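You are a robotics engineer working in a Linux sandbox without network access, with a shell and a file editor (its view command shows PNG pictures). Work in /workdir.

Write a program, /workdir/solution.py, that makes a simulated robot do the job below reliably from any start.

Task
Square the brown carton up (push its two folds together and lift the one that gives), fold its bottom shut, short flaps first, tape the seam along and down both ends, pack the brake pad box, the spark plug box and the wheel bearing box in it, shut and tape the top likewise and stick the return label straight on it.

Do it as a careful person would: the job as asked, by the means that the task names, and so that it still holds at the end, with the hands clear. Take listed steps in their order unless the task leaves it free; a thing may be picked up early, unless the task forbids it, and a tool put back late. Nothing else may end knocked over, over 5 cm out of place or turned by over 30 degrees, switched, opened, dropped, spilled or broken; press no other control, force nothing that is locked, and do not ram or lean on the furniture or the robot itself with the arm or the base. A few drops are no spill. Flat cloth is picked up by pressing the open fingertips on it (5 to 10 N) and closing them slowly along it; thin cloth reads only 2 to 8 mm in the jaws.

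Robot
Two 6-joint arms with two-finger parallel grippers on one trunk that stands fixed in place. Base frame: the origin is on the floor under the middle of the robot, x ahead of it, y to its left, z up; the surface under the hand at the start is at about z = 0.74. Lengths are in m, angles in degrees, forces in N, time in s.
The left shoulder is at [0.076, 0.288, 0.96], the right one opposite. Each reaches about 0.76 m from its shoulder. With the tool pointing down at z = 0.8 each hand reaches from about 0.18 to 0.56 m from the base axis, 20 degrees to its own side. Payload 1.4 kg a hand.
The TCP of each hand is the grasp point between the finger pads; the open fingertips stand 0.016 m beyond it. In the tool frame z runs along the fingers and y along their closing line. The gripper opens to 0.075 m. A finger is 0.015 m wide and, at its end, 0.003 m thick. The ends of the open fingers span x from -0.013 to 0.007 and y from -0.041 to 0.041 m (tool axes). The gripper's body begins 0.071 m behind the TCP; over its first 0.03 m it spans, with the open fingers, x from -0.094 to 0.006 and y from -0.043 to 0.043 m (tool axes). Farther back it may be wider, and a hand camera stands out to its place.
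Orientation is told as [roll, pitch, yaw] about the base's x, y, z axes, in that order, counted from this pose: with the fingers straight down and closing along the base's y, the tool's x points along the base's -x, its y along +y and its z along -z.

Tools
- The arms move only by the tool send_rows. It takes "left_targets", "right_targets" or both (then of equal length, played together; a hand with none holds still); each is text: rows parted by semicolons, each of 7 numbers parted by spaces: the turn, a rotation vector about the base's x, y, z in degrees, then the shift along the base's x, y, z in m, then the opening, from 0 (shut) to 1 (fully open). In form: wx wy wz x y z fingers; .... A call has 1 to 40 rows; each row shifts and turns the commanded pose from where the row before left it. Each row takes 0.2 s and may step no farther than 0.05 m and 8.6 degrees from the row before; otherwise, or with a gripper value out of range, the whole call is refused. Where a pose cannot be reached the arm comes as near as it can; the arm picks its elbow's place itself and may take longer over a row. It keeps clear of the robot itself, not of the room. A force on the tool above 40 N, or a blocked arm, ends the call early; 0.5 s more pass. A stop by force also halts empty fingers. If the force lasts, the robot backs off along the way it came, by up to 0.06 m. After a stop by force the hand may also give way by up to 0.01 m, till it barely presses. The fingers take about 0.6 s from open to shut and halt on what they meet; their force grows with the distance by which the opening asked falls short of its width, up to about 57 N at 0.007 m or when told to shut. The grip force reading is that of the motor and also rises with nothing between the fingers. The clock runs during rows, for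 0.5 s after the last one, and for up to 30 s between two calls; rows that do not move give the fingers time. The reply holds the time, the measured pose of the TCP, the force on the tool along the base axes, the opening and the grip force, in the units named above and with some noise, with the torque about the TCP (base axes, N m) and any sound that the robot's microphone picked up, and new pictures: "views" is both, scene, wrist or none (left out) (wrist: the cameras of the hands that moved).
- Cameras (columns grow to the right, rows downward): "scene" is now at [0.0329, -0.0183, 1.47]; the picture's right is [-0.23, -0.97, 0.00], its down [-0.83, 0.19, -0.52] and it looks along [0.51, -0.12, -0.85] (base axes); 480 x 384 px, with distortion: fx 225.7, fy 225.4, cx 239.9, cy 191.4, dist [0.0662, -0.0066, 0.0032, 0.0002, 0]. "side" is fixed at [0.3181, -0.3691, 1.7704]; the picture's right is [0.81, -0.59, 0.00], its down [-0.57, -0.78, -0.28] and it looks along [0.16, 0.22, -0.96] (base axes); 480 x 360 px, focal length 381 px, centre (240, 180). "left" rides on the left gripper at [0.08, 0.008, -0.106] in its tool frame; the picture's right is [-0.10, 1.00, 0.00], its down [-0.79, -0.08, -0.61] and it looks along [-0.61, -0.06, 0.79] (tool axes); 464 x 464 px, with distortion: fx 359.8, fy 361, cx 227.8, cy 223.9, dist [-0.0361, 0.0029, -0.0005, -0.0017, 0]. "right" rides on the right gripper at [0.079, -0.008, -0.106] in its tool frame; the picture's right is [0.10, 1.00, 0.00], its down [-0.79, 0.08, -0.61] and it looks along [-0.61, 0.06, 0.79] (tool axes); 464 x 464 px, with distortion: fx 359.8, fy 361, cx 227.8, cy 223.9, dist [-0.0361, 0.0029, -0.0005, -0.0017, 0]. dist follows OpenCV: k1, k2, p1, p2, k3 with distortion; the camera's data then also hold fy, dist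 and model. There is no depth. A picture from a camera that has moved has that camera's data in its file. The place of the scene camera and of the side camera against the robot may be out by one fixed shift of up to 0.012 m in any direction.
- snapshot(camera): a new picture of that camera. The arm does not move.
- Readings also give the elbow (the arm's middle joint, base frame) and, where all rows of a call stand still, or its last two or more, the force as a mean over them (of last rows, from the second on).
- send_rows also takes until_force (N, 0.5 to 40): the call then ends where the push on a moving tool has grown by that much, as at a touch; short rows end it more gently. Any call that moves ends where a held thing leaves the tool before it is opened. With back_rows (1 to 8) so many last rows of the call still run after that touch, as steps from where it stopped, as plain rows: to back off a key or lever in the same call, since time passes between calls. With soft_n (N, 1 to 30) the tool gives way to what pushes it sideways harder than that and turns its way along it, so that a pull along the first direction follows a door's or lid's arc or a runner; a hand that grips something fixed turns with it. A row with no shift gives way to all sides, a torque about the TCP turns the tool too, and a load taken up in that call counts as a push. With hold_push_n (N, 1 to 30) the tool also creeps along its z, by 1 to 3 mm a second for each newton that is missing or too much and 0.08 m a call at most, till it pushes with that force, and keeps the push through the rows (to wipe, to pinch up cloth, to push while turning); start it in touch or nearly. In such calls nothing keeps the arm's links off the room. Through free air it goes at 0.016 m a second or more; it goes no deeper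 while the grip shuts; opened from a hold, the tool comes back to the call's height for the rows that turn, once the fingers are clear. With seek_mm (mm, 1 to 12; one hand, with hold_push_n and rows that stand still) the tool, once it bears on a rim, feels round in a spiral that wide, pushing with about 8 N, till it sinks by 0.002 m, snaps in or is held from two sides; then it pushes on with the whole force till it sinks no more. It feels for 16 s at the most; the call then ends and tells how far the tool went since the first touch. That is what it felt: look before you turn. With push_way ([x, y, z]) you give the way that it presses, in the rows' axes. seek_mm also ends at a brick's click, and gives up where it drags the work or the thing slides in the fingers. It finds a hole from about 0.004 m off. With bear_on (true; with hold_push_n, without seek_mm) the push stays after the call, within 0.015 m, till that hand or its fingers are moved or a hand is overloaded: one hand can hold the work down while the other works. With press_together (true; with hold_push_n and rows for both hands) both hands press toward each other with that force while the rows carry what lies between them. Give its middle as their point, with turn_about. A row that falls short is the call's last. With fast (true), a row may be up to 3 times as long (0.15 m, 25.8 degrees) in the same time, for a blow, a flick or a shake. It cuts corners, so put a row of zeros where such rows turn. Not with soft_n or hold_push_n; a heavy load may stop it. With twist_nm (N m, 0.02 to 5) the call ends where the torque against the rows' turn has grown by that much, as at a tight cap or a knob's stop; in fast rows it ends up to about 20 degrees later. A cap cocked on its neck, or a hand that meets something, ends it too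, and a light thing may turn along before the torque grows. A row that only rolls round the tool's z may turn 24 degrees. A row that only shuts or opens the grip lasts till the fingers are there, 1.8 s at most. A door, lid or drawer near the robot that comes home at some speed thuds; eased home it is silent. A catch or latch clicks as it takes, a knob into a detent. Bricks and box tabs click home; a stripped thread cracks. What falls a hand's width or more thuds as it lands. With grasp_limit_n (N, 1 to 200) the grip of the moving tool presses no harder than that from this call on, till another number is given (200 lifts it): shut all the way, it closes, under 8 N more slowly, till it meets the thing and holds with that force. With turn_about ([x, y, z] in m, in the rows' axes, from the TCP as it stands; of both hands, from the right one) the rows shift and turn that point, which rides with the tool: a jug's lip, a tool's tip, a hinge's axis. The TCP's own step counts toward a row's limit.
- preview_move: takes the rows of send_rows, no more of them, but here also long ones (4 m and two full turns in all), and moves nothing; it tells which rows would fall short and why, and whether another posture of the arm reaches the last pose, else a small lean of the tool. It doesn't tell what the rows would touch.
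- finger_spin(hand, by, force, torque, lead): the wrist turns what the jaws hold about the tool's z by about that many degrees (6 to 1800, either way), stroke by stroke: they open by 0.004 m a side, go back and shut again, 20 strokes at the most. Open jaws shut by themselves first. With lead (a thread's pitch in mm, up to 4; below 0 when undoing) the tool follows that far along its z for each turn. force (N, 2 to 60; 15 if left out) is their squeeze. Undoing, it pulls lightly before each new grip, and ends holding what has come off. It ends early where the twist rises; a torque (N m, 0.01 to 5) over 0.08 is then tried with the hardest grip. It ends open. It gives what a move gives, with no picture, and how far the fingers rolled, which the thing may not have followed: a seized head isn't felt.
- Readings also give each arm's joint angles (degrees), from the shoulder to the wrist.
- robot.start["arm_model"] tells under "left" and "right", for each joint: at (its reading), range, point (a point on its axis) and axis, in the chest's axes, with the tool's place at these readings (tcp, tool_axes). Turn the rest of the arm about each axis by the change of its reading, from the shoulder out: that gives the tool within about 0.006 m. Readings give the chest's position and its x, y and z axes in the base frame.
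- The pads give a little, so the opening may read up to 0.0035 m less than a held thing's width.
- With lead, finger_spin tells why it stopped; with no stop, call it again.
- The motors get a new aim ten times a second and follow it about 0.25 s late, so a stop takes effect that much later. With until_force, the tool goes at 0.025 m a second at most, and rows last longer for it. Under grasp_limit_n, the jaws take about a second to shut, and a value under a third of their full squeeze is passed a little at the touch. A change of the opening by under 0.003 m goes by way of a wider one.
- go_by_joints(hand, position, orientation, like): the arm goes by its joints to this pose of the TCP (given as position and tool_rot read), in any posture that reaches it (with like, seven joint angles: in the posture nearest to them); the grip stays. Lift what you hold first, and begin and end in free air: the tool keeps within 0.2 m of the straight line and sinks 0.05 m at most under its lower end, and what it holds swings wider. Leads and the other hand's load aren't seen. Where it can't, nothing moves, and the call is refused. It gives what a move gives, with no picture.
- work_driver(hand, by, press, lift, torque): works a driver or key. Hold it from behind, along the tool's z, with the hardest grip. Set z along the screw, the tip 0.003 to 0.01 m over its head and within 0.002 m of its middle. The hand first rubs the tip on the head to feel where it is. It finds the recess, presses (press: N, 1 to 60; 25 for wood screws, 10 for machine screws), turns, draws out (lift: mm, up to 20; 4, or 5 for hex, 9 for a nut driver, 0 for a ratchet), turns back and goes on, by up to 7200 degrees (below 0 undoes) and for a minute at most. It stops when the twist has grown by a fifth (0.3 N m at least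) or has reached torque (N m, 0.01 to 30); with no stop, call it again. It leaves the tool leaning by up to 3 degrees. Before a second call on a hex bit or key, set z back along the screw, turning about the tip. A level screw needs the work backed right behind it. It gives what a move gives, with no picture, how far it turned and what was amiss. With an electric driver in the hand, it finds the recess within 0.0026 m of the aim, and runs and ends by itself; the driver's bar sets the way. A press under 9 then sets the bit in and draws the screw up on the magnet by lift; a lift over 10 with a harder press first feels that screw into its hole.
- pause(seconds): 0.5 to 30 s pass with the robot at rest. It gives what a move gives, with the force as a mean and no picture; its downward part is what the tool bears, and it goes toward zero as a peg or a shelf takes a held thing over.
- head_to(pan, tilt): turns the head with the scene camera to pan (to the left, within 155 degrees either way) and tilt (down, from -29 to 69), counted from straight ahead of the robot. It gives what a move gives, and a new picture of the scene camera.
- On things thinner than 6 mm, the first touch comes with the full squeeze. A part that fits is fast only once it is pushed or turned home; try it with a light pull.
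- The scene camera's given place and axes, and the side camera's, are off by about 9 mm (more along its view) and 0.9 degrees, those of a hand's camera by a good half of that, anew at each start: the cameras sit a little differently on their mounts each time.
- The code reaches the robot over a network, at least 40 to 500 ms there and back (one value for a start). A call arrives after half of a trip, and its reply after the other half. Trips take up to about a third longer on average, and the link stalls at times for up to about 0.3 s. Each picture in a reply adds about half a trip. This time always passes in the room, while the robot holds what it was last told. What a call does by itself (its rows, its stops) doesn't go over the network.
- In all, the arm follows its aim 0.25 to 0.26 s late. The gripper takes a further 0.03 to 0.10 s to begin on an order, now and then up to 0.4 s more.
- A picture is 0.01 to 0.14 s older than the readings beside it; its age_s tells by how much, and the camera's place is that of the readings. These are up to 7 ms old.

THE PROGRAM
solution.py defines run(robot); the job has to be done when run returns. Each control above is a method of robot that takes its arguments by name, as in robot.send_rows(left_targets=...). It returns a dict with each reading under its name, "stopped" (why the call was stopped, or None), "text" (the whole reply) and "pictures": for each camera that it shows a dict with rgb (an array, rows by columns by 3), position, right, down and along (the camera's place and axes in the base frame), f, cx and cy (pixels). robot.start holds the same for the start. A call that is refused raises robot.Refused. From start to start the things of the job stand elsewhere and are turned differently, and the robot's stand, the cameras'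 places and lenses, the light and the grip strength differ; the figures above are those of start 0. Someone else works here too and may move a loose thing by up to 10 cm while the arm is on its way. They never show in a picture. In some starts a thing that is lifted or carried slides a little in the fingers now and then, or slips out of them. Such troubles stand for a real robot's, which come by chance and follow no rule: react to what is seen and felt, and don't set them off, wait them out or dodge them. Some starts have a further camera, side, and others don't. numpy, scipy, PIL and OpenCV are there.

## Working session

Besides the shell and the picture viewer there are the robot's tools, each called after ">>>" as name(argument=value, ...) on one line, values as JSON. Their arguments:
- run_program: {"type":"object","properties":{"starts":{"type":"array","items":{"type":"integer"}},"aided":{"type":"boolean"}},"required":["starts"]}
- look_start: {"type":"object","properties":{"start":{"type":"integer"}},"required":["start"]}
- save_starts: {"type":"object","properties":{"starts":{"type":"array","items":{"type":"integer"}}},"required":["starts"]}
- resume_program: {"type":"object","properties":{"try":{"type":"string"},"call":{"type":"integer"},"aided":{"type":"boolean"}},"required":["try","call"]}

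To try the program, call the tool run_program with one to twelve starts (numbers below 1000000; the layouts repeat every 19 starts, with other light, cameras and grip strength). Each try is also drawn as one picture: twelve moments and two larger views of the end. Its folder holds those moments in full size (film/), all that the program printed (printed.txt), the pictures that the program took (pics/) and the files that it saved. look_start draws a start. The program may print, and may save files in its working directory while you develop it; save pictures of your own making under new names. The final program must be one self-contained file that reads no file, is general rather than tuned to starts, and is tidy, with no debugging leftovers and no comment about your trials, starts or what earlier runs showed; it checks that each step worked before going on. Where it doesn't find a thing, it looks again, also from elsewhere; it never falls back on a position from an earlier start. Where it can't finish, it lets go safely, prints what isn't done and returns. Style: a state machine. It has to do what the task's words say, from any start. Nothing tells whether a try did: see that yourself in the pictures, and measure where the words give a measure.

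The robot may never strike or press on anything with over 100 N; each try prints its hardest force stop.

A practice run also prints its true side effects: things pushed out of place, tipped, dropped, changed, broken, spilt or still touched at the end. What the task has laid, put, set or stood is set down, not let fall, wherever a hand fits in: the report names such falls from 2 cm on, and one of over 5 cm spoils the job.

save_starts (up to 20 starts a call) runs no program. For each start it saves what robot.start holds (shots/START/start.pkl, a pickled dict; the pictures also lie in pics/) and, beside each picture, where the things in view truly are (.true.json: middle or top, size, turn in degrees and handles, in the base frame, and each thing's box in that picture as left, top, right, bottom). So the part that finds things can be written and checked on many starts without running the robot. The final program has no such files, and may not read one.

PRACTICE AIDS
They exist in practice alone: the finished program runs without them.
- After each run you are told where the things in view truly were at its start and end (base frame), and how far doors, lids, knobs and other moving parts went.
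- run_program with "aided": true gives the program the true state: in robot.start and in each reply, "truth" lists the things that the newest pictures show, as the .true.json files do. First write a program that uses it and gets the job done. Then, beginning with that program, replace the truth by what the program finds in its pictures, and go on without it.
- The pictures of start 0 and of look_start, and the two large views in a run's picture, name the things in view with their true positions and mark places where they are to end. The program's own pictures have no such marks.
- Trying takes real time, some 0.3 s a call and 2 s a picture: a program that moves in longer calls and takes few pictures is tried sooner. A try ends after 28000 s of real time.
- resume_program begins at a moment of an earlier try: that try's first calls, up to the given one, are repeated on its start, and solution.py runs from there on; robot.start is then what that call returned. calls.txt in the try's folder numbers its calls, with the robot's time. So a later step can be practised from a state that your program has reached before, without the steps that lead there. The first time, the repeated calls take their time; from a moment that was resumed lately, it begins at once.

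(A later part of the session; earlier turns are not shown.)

```bash
cd /workdir; ls; wc src/*; ls runs | tail -15; cat dev/j.sh
```

```text
dev
pics
runs
shots
solution.py
src
src_098
start0
v
   225   1386   9801 src/a_geo.py
   279   1813  14960 src/b_body.py
   212   1569  10545 src/c_model.py
   362   2461  21006 src/d_eyes.py
   207   1513  11760 src/d_view.py
   918   6524  56191 src/e_job.py
  2203  15266 124263 total
099_start18
099_start4
099_start6
099_start8
099_start9
100_start0
100_start11
100_start13
100_start15
100_start16
100_start18
100_start2
100_start4
100_start5
100_start7
#!/bin/bash
# j.sh TRY CALL [STOP states] | j.sh - START [STOP]; PY="python appended", job state = last mark <= CALL
cd /workdir; t=$1; c=$2; echo "STOP='''$3'''.split()" > /tmp/st.py
if [ $t = - ]; then a=$c; else python3 dev/st.py $t $c >> /tmp/st.py; a="$t $c"
python3 -c "
import pickle,glob;print('JOB=%r'%[m for m in pickle.load(open(glob.glob('runs/${t}*/marks.pkl')[0],'rb')) if m['n']<=$c][-1])" >> /tmp/st.py; fi
echo "STEP=[]; CAMS='side'; $PY" > /tmp/e.py
cat src/a_geo.py src/b_body.py src/c_model.py src/d_view.py src/d_eyes.py src/e_job.py dev/hook.py /tmp/st.py dev/jhook.py /tmp/e.py dev/xroute.py dev/xstep.py $EXTRA > solution.py
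python3 -m pyflakes solution.py 2>/dev/null | grep -i undefined
python3 -c "compile(open('solution.py').read(),'s','exec')"
```

```bash
cd /workdir; head -c 29000 src/e_job.py
```

```text
# ---------------------------------------------------------------- the job

PARKED = {h: (vec(0.17, 0.55 * SIDE[h], 1.02), tool(0, -15, 60 * SIDE[h])) for h in HANDS}
WORK_PLACES = {'short flaps': (-0.13, 84), 'long flaps': (-0.18, 64), 'turning': (-0.15, 90), 'packing': (-0.085, 92)}
TAPING_PLACES = np.array([(0.34, -0.21, 120), (0.37, -0.205, 124), (0.4, -0.185, 130), (0.43, -0.17, 132), (0.46, -0.15, 134)])
LABEL_LANE = -0.042
FLEX, PINNING, BOX_WEIGHT = 0.00033, 22.0, 2.0
PACKING_LEAN, BOX_LEANS, ENOUGH = 32, (20, 10, 32, 0, 42, -10, -20, -32), 0.4
MOST_VISITS, MOST_FAILURES = 40, 6
BERTHS = {'spark': (-0.04, 0, -22), 'brake': (0.026, 0, 14), 'bearing': (0.015, 0.034, 8)}


class Job:
    """The state machine. Each state is a method that returns the name of the next one."""

    def __init__(self, body, eyes):
        self.body, self.eyes = body, eyes
        self.things, self.gun, self.gun_home, self.work_x, self.places = {}, None, None, None, {}
        self.blank, self.carton, self.face = None, None, 'bottom'
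        self.grasp, self.gun_place, self.held, self.pinch, self.lag = None, None, None, None, np.zeros(6)
        self.failures, self.visits, self.interrupted = Counter(), Counter(), None

    # ------------------------------------------------------------ helpers

    def obstacles(self, without=()):
        """Blocks for all but the carton."""
        blocks = [block for name, block in self.things.items() if name not in without]
        return blocks + (gun_blocks(self.gun) if self.gun and 'gun' not in without else [])

    def bulk(self):
        """One block round the carton."""
        return self.carton.hull() if self.carton else blank_block(self.blank)

    def everything(self):
        own = self.carton.blocks(hollow=True) if self.carton else [blank_block(self.blank)] if self.blank else []
        return self.obstacles() + own

    def room_at(self, spots, spheres):
        """For each spot, the least gap between the things on the table and these spheres when shifted there."""
        return np.min([distance_to(spots[:, None] + spheres[:, :3], block) - spheres[:, 3] for block in self.obstacles()], axis=(0, 2))

    def park(self):
        self.body.bring(PARKED, self.everything())

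    def see_all(self, view):
        eyes = self.eyes
        eyes.find_table(view)
        self.things = {'stand': eyes.stand(view), 'feeder': eyes.feeder(view), **{name: eyes.box(view, name) for name in BOXES}}
        self.gun, self.blank = eyes.gun(view), eyes.flat_blank(view)

    def overview(self):
        """A picture of the table without the arms, after which the loose things are known in their present places."""
        self.park()
        view = self.eyes.look()
        for name, block in self.things.items():
            if name != 'stand' and self.eyes.has_left(view, [block._replace(half=0.9 * block.half)]):
                self.things[name] = self.eyes.feeder(view) if name == 'feeder' else self.eyes.box(view, name)
        if self.gun and self.eyes.has_left(view, disc(*self.gun, 0.045, 0.02, 8) + [gun_handle(self.gun)]):
            self.gun = self.eyes.gun(view)
        view.screens += self.obstacles()
        return view

    def see_blank(self):
        self.blank = self.eyes.blank(self.overview(), self.blank)
        return self.blank

    def see_carton(self):
        carton, share = self.eyes.carton(self.overview(), self.carton)
        if share < 0.7:
            raise Unseen('the carton is not seen as it should be')
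        self.carton = carton
        return carton

    def approach(self, poses, watched=None):
        """Bring the hands up to the carton or another thing, and make sure that it has stayed in its place meanwhile."""
        self.body.bring(poses, self.everything())
        if self.eyes.has_left(self.eyes.look(), watched or ([self.carton.trunk()] if self.carton else blank_plates(self.blank))):
            raise Trouble('the thing that the hands came for has been moved')

    def drag(self, ways, axes, watched=None):
        """Press the fingertips on a thing and draw it along their ways, pulling the harder the more they lag."""
        body, pull = self.body, {h: 0 * Z for h in ways}

        def pressing(k, force, height=0.0):
            return {h: (*body.bearing(h, ways[h][k] + height * Z, axes[h], pull[h] - force * Z), 0) for h in ways}

        self.approach(pressing(0, 0, 0.04), watched)
        body.track([pressing(0, 0, 0.025), pressing(0, 0, 0.015)], step=0.015)
        body.follow(pressing(0, 7), step=0.012)
        ways, last = {h: way + (body.tip(h) - way[0]) * (1, 1, 0) for h, way in ways.items()}, len(ways[min(ways)]) - 1
        for k in [*range(1, last), *[last] * 4]:
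            body.follow(pressing(k, 7), step=0.015)
            misses = {h: (ways[h][k] - body.tip(h)) * (1, 1, 0) for h in ways}
            print('   miss', k, [(1e3 * m[:2]).round().tolist() for m in misses.values()])  # DEV
            if k == last and max(map(np.linalg.norm, misses.values())) < 0.006:
                break
            pull = {h: np.clip(pull[h] + 70 * misses[h], -8, 8) for h in ways}
        ways, pull = {h: [ways[h][last] - misses[h]] for h in ways}, {h: 0 * Z for h in ways}
        body.follow(side_by_side([pressing(0, 4), pressing(0, 0, 0.05)]), step=0.02)

    def loosen(self, h, blocks, top, worth):
        """Draw a thing that a hand cannot grasp to where it can. top is a spot on it, and worth rates each shift."""
        others = [block for block in self.everything() if not any(np.array_equal(block.centre, own.centre) for own in blocks)]
        rim, plans = np.vstack([outline(block) * (1, 1, 0) + (TABLE + 0.005) * Z for block in blocks]), []

        def room(shift):
            return min(self.eyes.within_table(rim[::4] + shift).min(), *(distance_to(rim + shift, block).min() for block in others))

        for shift in [far * yawed(angle)[:, 0] for far in (0.035, 0.06, 0.09) for angle in range(0, 360, 30)]:
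            lack = min(room(k * shift) - min(room(0 * shift) + 0.01 * k, 0.01) for k in (0.3, 0.6, 1))
            plans.append((min(worth(shift), 0.8) + 100 * min(lack, 0) - 3 * np.linalg.norm(shift), shift))
        shift = max(plans, key=lambda plan: plan[0])[1]
        print('   loosen', top.round(3), shift.round(3), max(plan[0] for plan in plans))  # DEV
        way = top + np.linspace(0, 1, 5)[:, None] * shift
        options = leanings((15, 30, 45, 60), range(-150, 181, 30), (0, 45, -45, 90, -90))
        self.drag({h: way}, {h: self.best_axes(h, options, way[::2], others)}, [block._replace(half=0.8 * block.half) for block in blocks])

    def look_at(self, h, target, way, distance):
        """A view of a point by a hand's camera, as nearly along a way as the arm allows."""
        p, R, sight = self.eyes.aims(h, target[None], distance, self.everything())
        for k in np.argsort(-sight @ unit(way))[:4]:
            with suppress(NoWay):
                self.body.bring({h: (p[k], R[k], 1.0)}, self.everything())
                return self.eyes.look(h)
        raise NoWay('the %s camera cannot be brought there' % h)

    def place(self, where):
        """The carton as near to a working place as the things on the table let it be."""
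        x, y, toward = self.places[where]
        spots = np.array([vec(x + dx, y + dy, TABLE + 0.01) for dx in np.arange(-0.02, 0.04, 0.01) for dy in np.arange(-0.15, 0.04, 0.01)])
        half = vec(LENGTH / 2 + 0.01, WIDTH / 2 + (0.03 if toward < 100 else 0), 0)
        room = self.room_at(spots, np.c_[outline(Block(0 * Z, yawed(toward), half)), np.zeros(80)])
        spot = spots[np.argmax(np.minimum(room, 0.025) - 0.1 * np.linalg.norm(spots[:, :2] - (x, y), axis=1))]
        return self.carton.settled(*spot[:2], yawed(toward))

    def is_at(self, where, reach, degrees):
        goal = self.place(where)
        return (np.linalg.norm((goal.centre - self.carton.centre)[:2]) < reach
                and abs(wrap(heading(self.carton.axes[:, 0]) - self.places[where][2])) < degrees)

    def best_axes(self, h, options, tips, blocks, opening=0):
        """The first of these tool axes that leaves about the most room with the fingertips at each of the tips."""
        R = np.repeat(options[:, None], len(tips), 1)
        worth = self.body.worth(h, behind(np.array(tips), R), R, [blocks] * len(tips), opening)
        return options[np.argmax(worth > worth.max() - 0.1)]

    def hover(self, h, poses, opening):
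        """Bring a hand to the first of these poses that leaves about the most room."""
        worth = self.body.worth(h, *stacked([[pose] for pose in poses]), [self.everything()], opening, margin=0.01)
        self.body.bring({h: (*poses[np.argmax(worth > worth.max() - 0.1)], opening)}, self.everything())

    def clasp(self, h, way, spot, openings):
        """The best way for a hand to bear on its end wall all along a way: its worth, tool axes in the carton's, and opening.

        Two fingertips across the wall keep the carton from turning and shearing; shut fingers reach farther round.
        """
        gaps, way = [0.008] * len(way) + [0.035] * 2, [*way, way[0], way[-1]]
        tips, found = np.array([pose.at(*spot + SIDE[h] * (LENGTH / 2 + gap) * X) for pose, gap in zip(way, gaps)]), []
        for opening in openings:
            options, liking = [], []
            for slant in np.radians((25, 33, 41, 50) if opening else (36, 45, 55, 62, 68)):
                for around in np.radians(np.arange(0, 360, 10)):
                    lean = vec(0, math.cos(around), math.sin(around))
                    z = -SIDE[h] * X * math.cos(slant) - lean * math.sin(slant)
                    for flat in (np.cross(X, lean), np.cross(lean, X)):
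                        options.append(np.column_stack([np.cross(flat, z), flat, z] if opening else [flat, np.cross(z, flat), z]))
                        liking.append(0.3 + 0.3 * abs(lean[2]) if opening else 0)
            R = np.array([[pose.axes @ option for pose in way] for option in options])
            worth = self.body.worth(h, behind(tips, R), R, [self.obstacles() + pose.blocks() for pose in way], opening, margin=0.01)
            worth = np.minimum(worth, 0.8) + liking
            found.append((worth.max(), options[np.argmax(worth)], opening))
        return max(found, key=lambda option: option[0])

    def carry(self, goal, squeeze=9.0):
        """Clasp the carton by its end walls and set it down at goal.

        To tip it, the hands clasp it near the side that has to come up, so that its weight swings it round.
        """
        body, start, plans = self.body, self.carton, []
        tipping = abs(goal.axes[2] @ start.axes[2]) < 0.5
        spot = 0.058 * goal.axes[2] + 0.012 * Z if tipping else 0 * Z
        for short in (0, 12, 24) if tipping else (0,):
            way = start.way_to(goal.moved(goal.centre, goal.axes @ turn(-short * X)), 6, 0.002)
            found = {h: self.clasp(h, way, spot, (0,) if tipping else (0.65, 0)) for h in HANDS}
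            plans.append((min(option[0] for option in found.values()) - short / 60, way, found))
            if plans[-1][0] > 0.7:
                break
        worth, way, found = max(plans, key=lambda plan: plan[0])
        print('   clasp', round(worth, 2), [(found[h][1][:, 2].round(2), found[h][2]) for h in HANDS], turn_of(way[-1].axes @ goal.axes.T).round())  # DEV
        if worth < -0.5:
            raise NoWay('the hands have no room to clasp the carton')

        def holding(pose, force=0.0, gap=0.0, weight=0.0, axes=None):
            return {h: (*body.bearing(h, pose.at(*spot + SIDE[h] * (LENGTH / 2 + 0.005 + gap) * X), (pose.axes if axes is None else axes) @ found[h][1],
                                      weight * Z - SIDE[h] * force * pose.axes[:, 0]), found[h][2]) for h in HANDS}

        self.approach(holding(start, gap=0.03))
        body.track([holding(start, gap=0.02), holding(start, gap=0.012)], step=0.015)
        body.follow(holding(start, squeeze), step=0.012, swing=3, rest=1)
        self.carton, down, last = goal, goal.moved(goal.centre - 0.005 * Z, goal.axes), way[-1].axes
        body.follow(side_by_side([holding(pose, squeeze, weight=1.0) for pose in way[1:-1]]), step=0.02, swing=5)
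        body.follow(holding(down, squeeze, axes=last), step=0.008, swing=3)
        body.follow(side_by_side([holding(down, axes=last), holding(down, gap=0.03, axes=last)]), step=0.012, swing=3)

    def carry_by_flap(self, goal):
        """Take the empty carton to goal by a long flap, for a clasp would crush it while both ends are open.

        In a tipping, its low edge trails on the table and the flap bends, so that the hand need not turn as far.
        """
        body, tipping = self.body, self.carton.axes[2, 2] < 0.5
        edge, back = vec(*goal.at(0, WIDTH / 2, 0)[:2], TABLE), turn(-11 * tipping * goal.axes[:, 0])
        way = self.carton.way_to(goal.moved(edge + back @ (goal.centre - edge), back @ goal.axes), 6, 0.003)[1:-1]

        def pinching(pose, grip, share, depth=0.035, bent=True):
            h, i, slant, station, bend = grip
            radial, normal = pose.flap_axes(i, (bend + 7) * share - bend if tipping else 0)
            z = -SIDE[h] * pose.axes[:, 0] * math.sin(math.radians(slant)) - radial * math.cos(math.radians(slant))
            y = normal * SIDE[h] * (1 if i == 3 else -1)
            R = np.column_stack([np.cross(y, z), y, z])
            reach = (FLAP - depth) * (radial if bent else pose.axes[:, 2])
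            return behind(pose.hinge(i)[0] + SIDE[h] * station * pose.axes[:, 0] + reach, R), R

        plans = []
        for h in HANDS:
            grips = [(h, i, slant, station, bend) for bend in ((18, 28) if tipping else (0,)) for station in (0.02, 0.05)
                     for i in ((3,) if tipping else (2, 3)) for slant in (30, 40, 20, 50, 0)]
            paths = [[pinching(pose, grip, k / 5) for k, pose in enumerate(way)] for grip in grips]
            worth = body.worth(h, *stacked(paths), [self.obstacles() + pose.blocks(without=(2, 3)) for pose in way], 0.5, [body.aim[OTHER[h]]] * len(way), 0.01)
            best = np.argmax(worth > worth.max() - 0.15)
            plans.append((worth[best] - grips[best][4] / 100, grips[best], paths[best]))
        worth, grip, path = max(plans, key=lambda plan: plan[0])
        print('   pinch', grip, round(worth, 2))  # DEV
        if worth < -0.3:
            raise NoWay('the hands have no room at the long flaps')
        h = grip[0]
        self.approach({h: (*pinching(way[0], grip, 0, -0.025, False), 0.9)})
        body.track([{h: pinching(way[0], grip, 0, depth, False)} for depth in (-0.01, 0.015, 0.035)], step=0.02)
        body.grip(h, 0, grasp_limit_n=30)
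        if body.width(h) < 0.0008:
            raise Trouble('the hand missed the flap')
        self.carton = goal
        body.follow({h: path[1:]}, step=0.02, swing=5)
        body.track([{h: (path[-1][0] - 0.006 * Z, path[-1][1])}] * 2, step=0.008)
        body.grip(h, 0.9, grasp_limit_n=200)
        R = path[-1][1]
        body.follow({h: [(behind(goal.hinge(grip[1])[0] + (FLAP - depth) * Z + SIDE[h] * grip[3] * goal.axes[:, 0], R), R) for depth in (0.025, -0.03)]}, step=0.012)

    def shift_carton(self, where, state):
        if self.face == 'bottom' and max(self.carton.flaps[:2]) < 80:
            self.carry_by_flap(self.place(where))
        else:
            self.carry(self.place(where))
        self.see_carton()
        return state

    # ------------------------------------------------------------ states: squaring

    def survey(self):
        """Look at the table, then show the flat carton to the hands' cameras so that the arms and all cameras agree."""
        body, eyes = self.body, self.eyes
        self.park()
        for h in HANDS:
            body.settle(h)
        self.see_all(eyes.look())
        views = []
        for h in HANDS:
            for pose in eyes.calibration_poses(h, self.blank, self.everything()):
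                body.bring({h: pose}, self.everything())
                views.append(eyes.look(h, self.obstacles()))
            self.park()
        scene = eyes.look()
        if np.linalg.norm(eyes.flat_blank(scene).fold - self.blank.fold) > 0.006:
            raise Trouble('the flat carton was moved')
        eyes.calibrate(views, scene, self.blank)
        self.see_all(eyes.look())
        self.plan_places()
        return 'clear'

    def plan_places(self):
        """Choose where the carton is worked on: on the table, and with room for the tape gun before the leaflet's stand."""
        table, stand = self.eyes.table[:, 0], self.things['stand']
        edge = float(table[np.abs(table[:, 1]) < 0.7, 0].min())
        self.work_x = float(np.clip(edge + 0.12, 0.39, 0.43))
        while self.work_x > edge + 0.1 and distance_to(vec(self.work_x + 0.13, -0.25, 0.76), stand) < 0.04:
            self.work_x -= 0.01
        self.places = {name: (max(self.work_x - 0.03, 0.38) if name == 'packing' else self.work_x, *place) for name, place in WORK_PLACES.items()}
        for x in np.arange(np.clip(edge + 0.135, 0.405, 0.45), 0.335, -0.005):
            place = self.places['taping'] = [float(np.interp(x, TAPING_PLACES[:, 0], column)) for column in TAPING_PLACES.T]
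            hub, axes = self.gun_at(-0.17, -0.05, -20, Carton(vec(*place[:2], TABLE + HEIGHT / 2), yawed(place[2])))
            if (distance_to(hub + GUN_SPHERES[:, :3] @ axes.T, stand) - GUN_SPHERES[:, 3]).min() > 0.03:
                break

    def work_area(self, right=0.6, left=0.045):
        return Block(vec(self.work_x, (left - right) / 2, TABLE), np.eye(3), vec(0.14, (left + right) / 2, 0.19))

    def clear(self):
        """Set the tape gun farther to the right and the boxes farther to the left, if they lie in the way of the work."""
        if self.visits['clear'] > 9:
            return 'straighten'
        if min(distance_to(outline(block), self.work_area(0.48)).min() for block in gun_blocks(self.gun)) < 0:
            self.move_gun(self.gun_rest())
            self.see_gun()
            return 'clear'
        names = [name for name in BOXES if distance_to(outline(self.things[name]), self.work_area()).min() < 0]
        names = names or [name for name in BOXES if self.reach_for(name, [PACKING_LEAN], [self.work_area(left=0.02)])[0] < ENOUGH]
        if not names:
            return 'straighten'
        self.free_box(max(names, key=lambda name: self.reach_for(name, BOX_LEANS)[0]))
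        return 'clear'

    def straighten(self):
        """Drag the flat carton under two fingertips until its folds lie left and right, with room for the hands."""
        body, blank = self.body, self.blank
        middle, error = blank_block(blank).centre, wrap(90 - heading(blank.axes[:, 0]))
        spots = np.array([vec(self.work_x + x, y, middle[2]) for x in np.arange(-0.03, 0.07, 0.01) for y in np.arange(-0.38, -0.13, 0.01)])

        def room(spots, swing, hands=()):
            axes, cover = yawed(swing) @ blank.axes, hand_spheres(0)
            spheres = [np.c_[outline(Block(0 * Z, axes, blank_block(blank).half)), np.zeros(80)]]
            for h in hands:
                R = axes @ yawed(-90) @ tool(-21 if h == 'left' else 8, -10, 0)
                spheres.append(np.c_[behind(0.225 * SIDE[h] * axes[:, 0], R) + cover[:, :3] @ R.T, cover[:, 3]])
            return self.room_at(spots, np.vstack(spheres))

        def rating(spots, swing):
            return np.minimum(room(spots, swing, HANDS), 0.02) - 0.12 * np.abs(spots - (self.work_x + 0.02, -0.2, middle[2])) @ (1, 0.4, 0)

        ratings, present, plans = rating(spots, error), min(room(middle[None], 0)[0], 0.012), []
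        if blank.angle > 12 or abs(error) < 8 and rating(middle[None], 0)[0] > ratings.max() - 0.009 - 0.002 * self.visits['straighten']:
            return 'square'
        for swing in np.clip(error, -32, 32) * vec(1, 0.5, 0):
            way = np.min([room(middle + k * (spots - middle), k * swing) - min(present + 0.02 * k, 0.012) for k in (0.1, 0.25, 0.5, 0.75, 1)], axis=0)
            merits = ratings + 4 * np.minimum(way, 0) + 0.002 * abs(swing)
            plans.append((merits.max(), swing, spots[np.argmax(merits)]))
        _, swing, goal = max(plans, key=lambda plan: plan[0])
        print('   drag', middle[:2].round(3), round(error), '->', goal[:2].round(3), round(swing), round(_, 3))  # DEV

        ways = {h: np.array([vec(*(middle + k * (goal - middle))[:2], TABLE + 0.01) + yawed(swing * (k - 0.5)) @ (0.1 * SIDE[h] * Y)
                             for k in np.linspace(0, 1, 7)]) for h in HANDS}
        options = {h: leanings((25, 35, 48), 10 - SIDE[h] * vec(50, 25, 75), (0, 45, -45, 90, -90)) for h in HANDS}
        self.drag(ways, {h: self.best_axes(h, options[h], ways[h][::3], self.obstacles()) for h in HANDS})
        self.blank = Blank(goal + yawed(swing) @ (blank.fold - middle), yawed(swing) @ blank.axes, blank.angle)
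        self.see_blank()
        return 'straighten'

    def square(self):
        """Push the folds together, lift the right one, and bend the walls past square so that they spring back to it."""
        body, blank = self.body, self.blank
        frame, fold, first = blank.axes @ yawed(-90), blank.fold, blank.angle if blank.angle > 12 else 0
        squeeze = min(24 + 2 * self.failures['square'], 29)

        def holding(angle, push, gap=0.0, height=0.0, down=0.0, slid=0.0):
            a, radius = math.radians(angle), np.interp(angle, [0, 25, 60, 100], [0.171, 0.168, 0.158, 0.148])
            origin, floating, gap = fold - slid * blank.axes[:, 0], height > 0 or slid > 0, gap - FLEX * push
            chord = vec(0, LENGTH + WIDTH * math.cos(a), -WIDTH * math.sin(a))
            right = origin + frame @ vec(0, -LENGTH - radius * math.cos(a) - gap, radius * math.sin(a) + height - 0.004)
            left = origin + frame @ vec(0, 0.004 + gap, height + (0.012 if slid else -0.002))
            force = push * unit(chord) * (1, 1, angle > 24) - down * Z
            roll = np.interp(angle, [65, 95, 120], [21, 42, 60]), np.interp(angle, [12, 30, 80], [6, 14, 28])
            return {'left': (*body.bearing('left', left, frame @ tool(-roll[0], -10, 0), frame @ vec(0, -0.95 * force[1], -(4 + down) * (not floating))), 0),
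                    'right': (*body.bearing('right', right, frame @ tool(roll[1], -10, 0), frame @ force), 0)}

        def span():
            return np.linalg.norm(body.tip('left') - body.tip('right')) + FLEX * (body.force('left') - body.force('right')) @ blank.axes[:, 0]

        self.approach(holding(first, 0, 0.018, 0.05))
        body.follow(holding(first, 0, 0.018, down=2), step=0.01)
        fold = fold + blank.axes[:, 0] * ((body.tip('left') - fold) @ blank.axes[:, 0] - 0.004)
        body.follow({'right': [holding(first, push, down=1)['right'] for push in (0, 5)]}, step=0.008, swing=3)
        if not first:
            body.follow(holding(0, 11, down=2), step=0.008, swing=3)
            if span() < LENGTH + WIDTH - 0.02:
                raise Trouble('a fingertip slid over its fold')
            body.follow(holding(0, squeeze, down=1), step=0.008, swing=3, rest=1)
            flat = span()
            lifting = ((6, squeeze), (12, squeeze), (18, squeeze - 3), (24, 17), (30, 14))
            body.follow(side_by_side([holding(*way) for way in lifting]), step=0.006, swing=3, rest=1)
            if span() > flat - 0.005:
                body.follow(side_by_side([holding(*way) for way in ((18, 12), (8, 9), (3, 3), (2, 0, 0.015))]), step=0.012, swing=3)
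                raise Trouble('the fold does not give')
        pushes = {18: 18, 24: 16, 30: 14, 37: 11, 45: 9, 55: 7, 68: 5}
        body.follow(side_by_side([holding(angle, push) for angle, push in pushes.items() if angle > min(first or 30, 60)]), step=0.007, swing=3)
        way = [holding(68, 4.5, slid=slid) for slid in (0.001, 0.06, 0.12)]
        way += [holding(angle, 3, slid=0.12) for angle in (80, 90, 100, 110, 120)]
        body.follow(side_by_side(way), step=0.008, swing=3)
        fold, hinge = (fold - (0.12 + k) * blank.axes[:, 0] for k in (0, LENGTH))
        body.shift({'left': 0.13 * blank.axes[:, 0] + 0.07 * Z}, step=0.015)

        def bending(angle, force):
            a = math.radians(angle)
            tip = hinge + frame @ vec(0, 0.025, 0) + frame @ vec(0, -math.cos(a), math.sin(a)) * 0.14
            return body.bearing('right', tip, frame @ tool(25, -10, 0), frame @ vec(0, 0.3, -1) * force)

        body.follow({'right': [bending(125, 1), bending(135, 4), bending(140, 8)]}, step=0.008, swing=3, rest=8)
        body.follow({'right': [bending(angle, 0) for angle in (130, 115, 100, 85, 70)]}, step=0.012, swing=3)
        self.blank = Blank(fold + 0.03 * blank.axes[:, 0], blank.axes, 86)
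        return 'stand_up' if abs(self.see_blank().angle - 90) < 14 else 'straighten'

    def stand_up(self):
        blank = self.blank
        middle = blank_block(blank).centre
        self.carton = Carton(middle, blank.axes @ turn(-90 * X)).settled(*middle[:2], blank.axes @ turn(-90 * X))
        self.carry_by_flap(self.place('short flaps'))
        self.see_carton()
        return 'fold_short'

    # ------------------------------------------------------------ states: shutting

    def fold_short(self):
        """Fold the short flaps in, and on past level where there is room, so that they stay down."""
        if not self.is_at('short flaps', 0.03, 8):
            return self.shift_carton('short flaps', 'fold_short')
        body, carton = self.body, self.carton
        first, last = carton.flaps[:2], (175, 175 if self.face == 'bottom' else 108)

        def folding(angle, force=0.0, gap=0.0, back=False):
            poses = {}
            for i, h in enumerate(HANDS):
                a = np.clip(angle, 0.59 * (last[i] - 12) - 5 if back else first[i], last[i])
                R = turn(-carton.axes[:, 0] * np.interp(a, [20, 70, 120, 170], [10, 3, 3, 10]))
                R = R @ carton.end_on(i, np.interp(a, [60, 110, 160, 175], [45, 35, 14, 4]))
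                normal = carton.flap_axes(i, a)[1]
                tip = carton.touching(i, a, R, np.interp(a, [60, 140], [0.058, 0.05]), -0.008) + gap * normal
                poses[h] = (*body.bearing(h, tip, R, -force * normal), 0.6)
            return poses

        self.approach(folding(0, gap=0.025))
        body.track([folding(0, gap=0.012), folding(0, gap=0.004)], step=0.012)
        for angles in ((10, 21, 32), range(43, 100, 11), range(109, 181, 11)):
            body.follow(side_by_side([folding(a, np.interp(a, [0, 30, 150], [2, 4.5, 6])) for a in angles]), step=0.012, swing=4, rest=1)
            if body.lags(folding(angles[-1]), 0.022):
                body.follow(folding(0, gap=0.025), step=0.015)
                raise Trouble('a short flap does not go in')
        body.follow(side_by_side([folding(a, back=True) for a in (165, 145, 120, 95, 70, 50)] + [folding(50, gap=0.03, back=True)]), step=0.015)
        carton.flaps[:2] = [0.59 * (a - 12) for a in last]
        flaps = self.see_carton().flaps
        return 'fold_long' if flaps[0] > 75 and flaps[1] > 42 else 'fold_short'

    def fold_long(self):
        """The left hand folds the near flap while the right backs the carton and keeps its short flap down; then they swap."""
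        if not self.is_at('long flaps', 0.03, 8):
            return self.shift_carton('long flaps', 'fold_long')
        body, carton = self.body, self.carton
        toward, along, across = heading(carton.axes[:, 0]), *carton.axes.T[:2]
        job = {'left': (2, leaning(toward - 110, 40)), 'right': (3, leaning(toward + 10, 48, -20))}

        def on_flap(h, angle, force=0 * Z, gap=0.0):
            i, R = job[h]
            return (*body.bearing(h, carton.touching(i, angle, R, 0.066, -0.02) + gap * carton.flap_axes(i, angle)[1], R, force), 0)

        def straddling(height, force=0 * Z, gap=0.0, back=0.0):
            tip = carton.at(-0.085 - back, 0.03 - (WIDTH + CARD) / 2 - gap, HEIGHT / 2 - 0.004 + height)
            return (*body.bearing('right', tip, carton.end_on(1, 57), force), 0.8)

        def fold(h, brace, skew):
            angles, force, goal = np.arange(-20, 111, 2.0), 7.0, 0
            arc = np.array([on_flap(h, a)[0] for a in angles])
            for _ in range(14):
                reached = angles[np.argmin(np.linalg.norm(arc - body.pose(h)[0], axis=1))]
                if reached > 84:
                    return
                force = np.clip(force + 0.12 * (goal - reached), 2, 14)
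                goal = min(92, max(goal, reached + 18))
                radial, normal = carton.flap_axes(job[h][0], goal - 8)
                push = -force * normal - 2 * radial
                push += skew * (push @ across) * along
                body.follow({h: on_flap(h, goal, push), OTHER[h]: brace(-push * (1, 1, 0))}, step=0.015)
            raise Trouble('a long flap does not go down')

        self.approach({'right': straddling(0.04, gap=0.026, back=0.07), 'left': on_flap('lef
```

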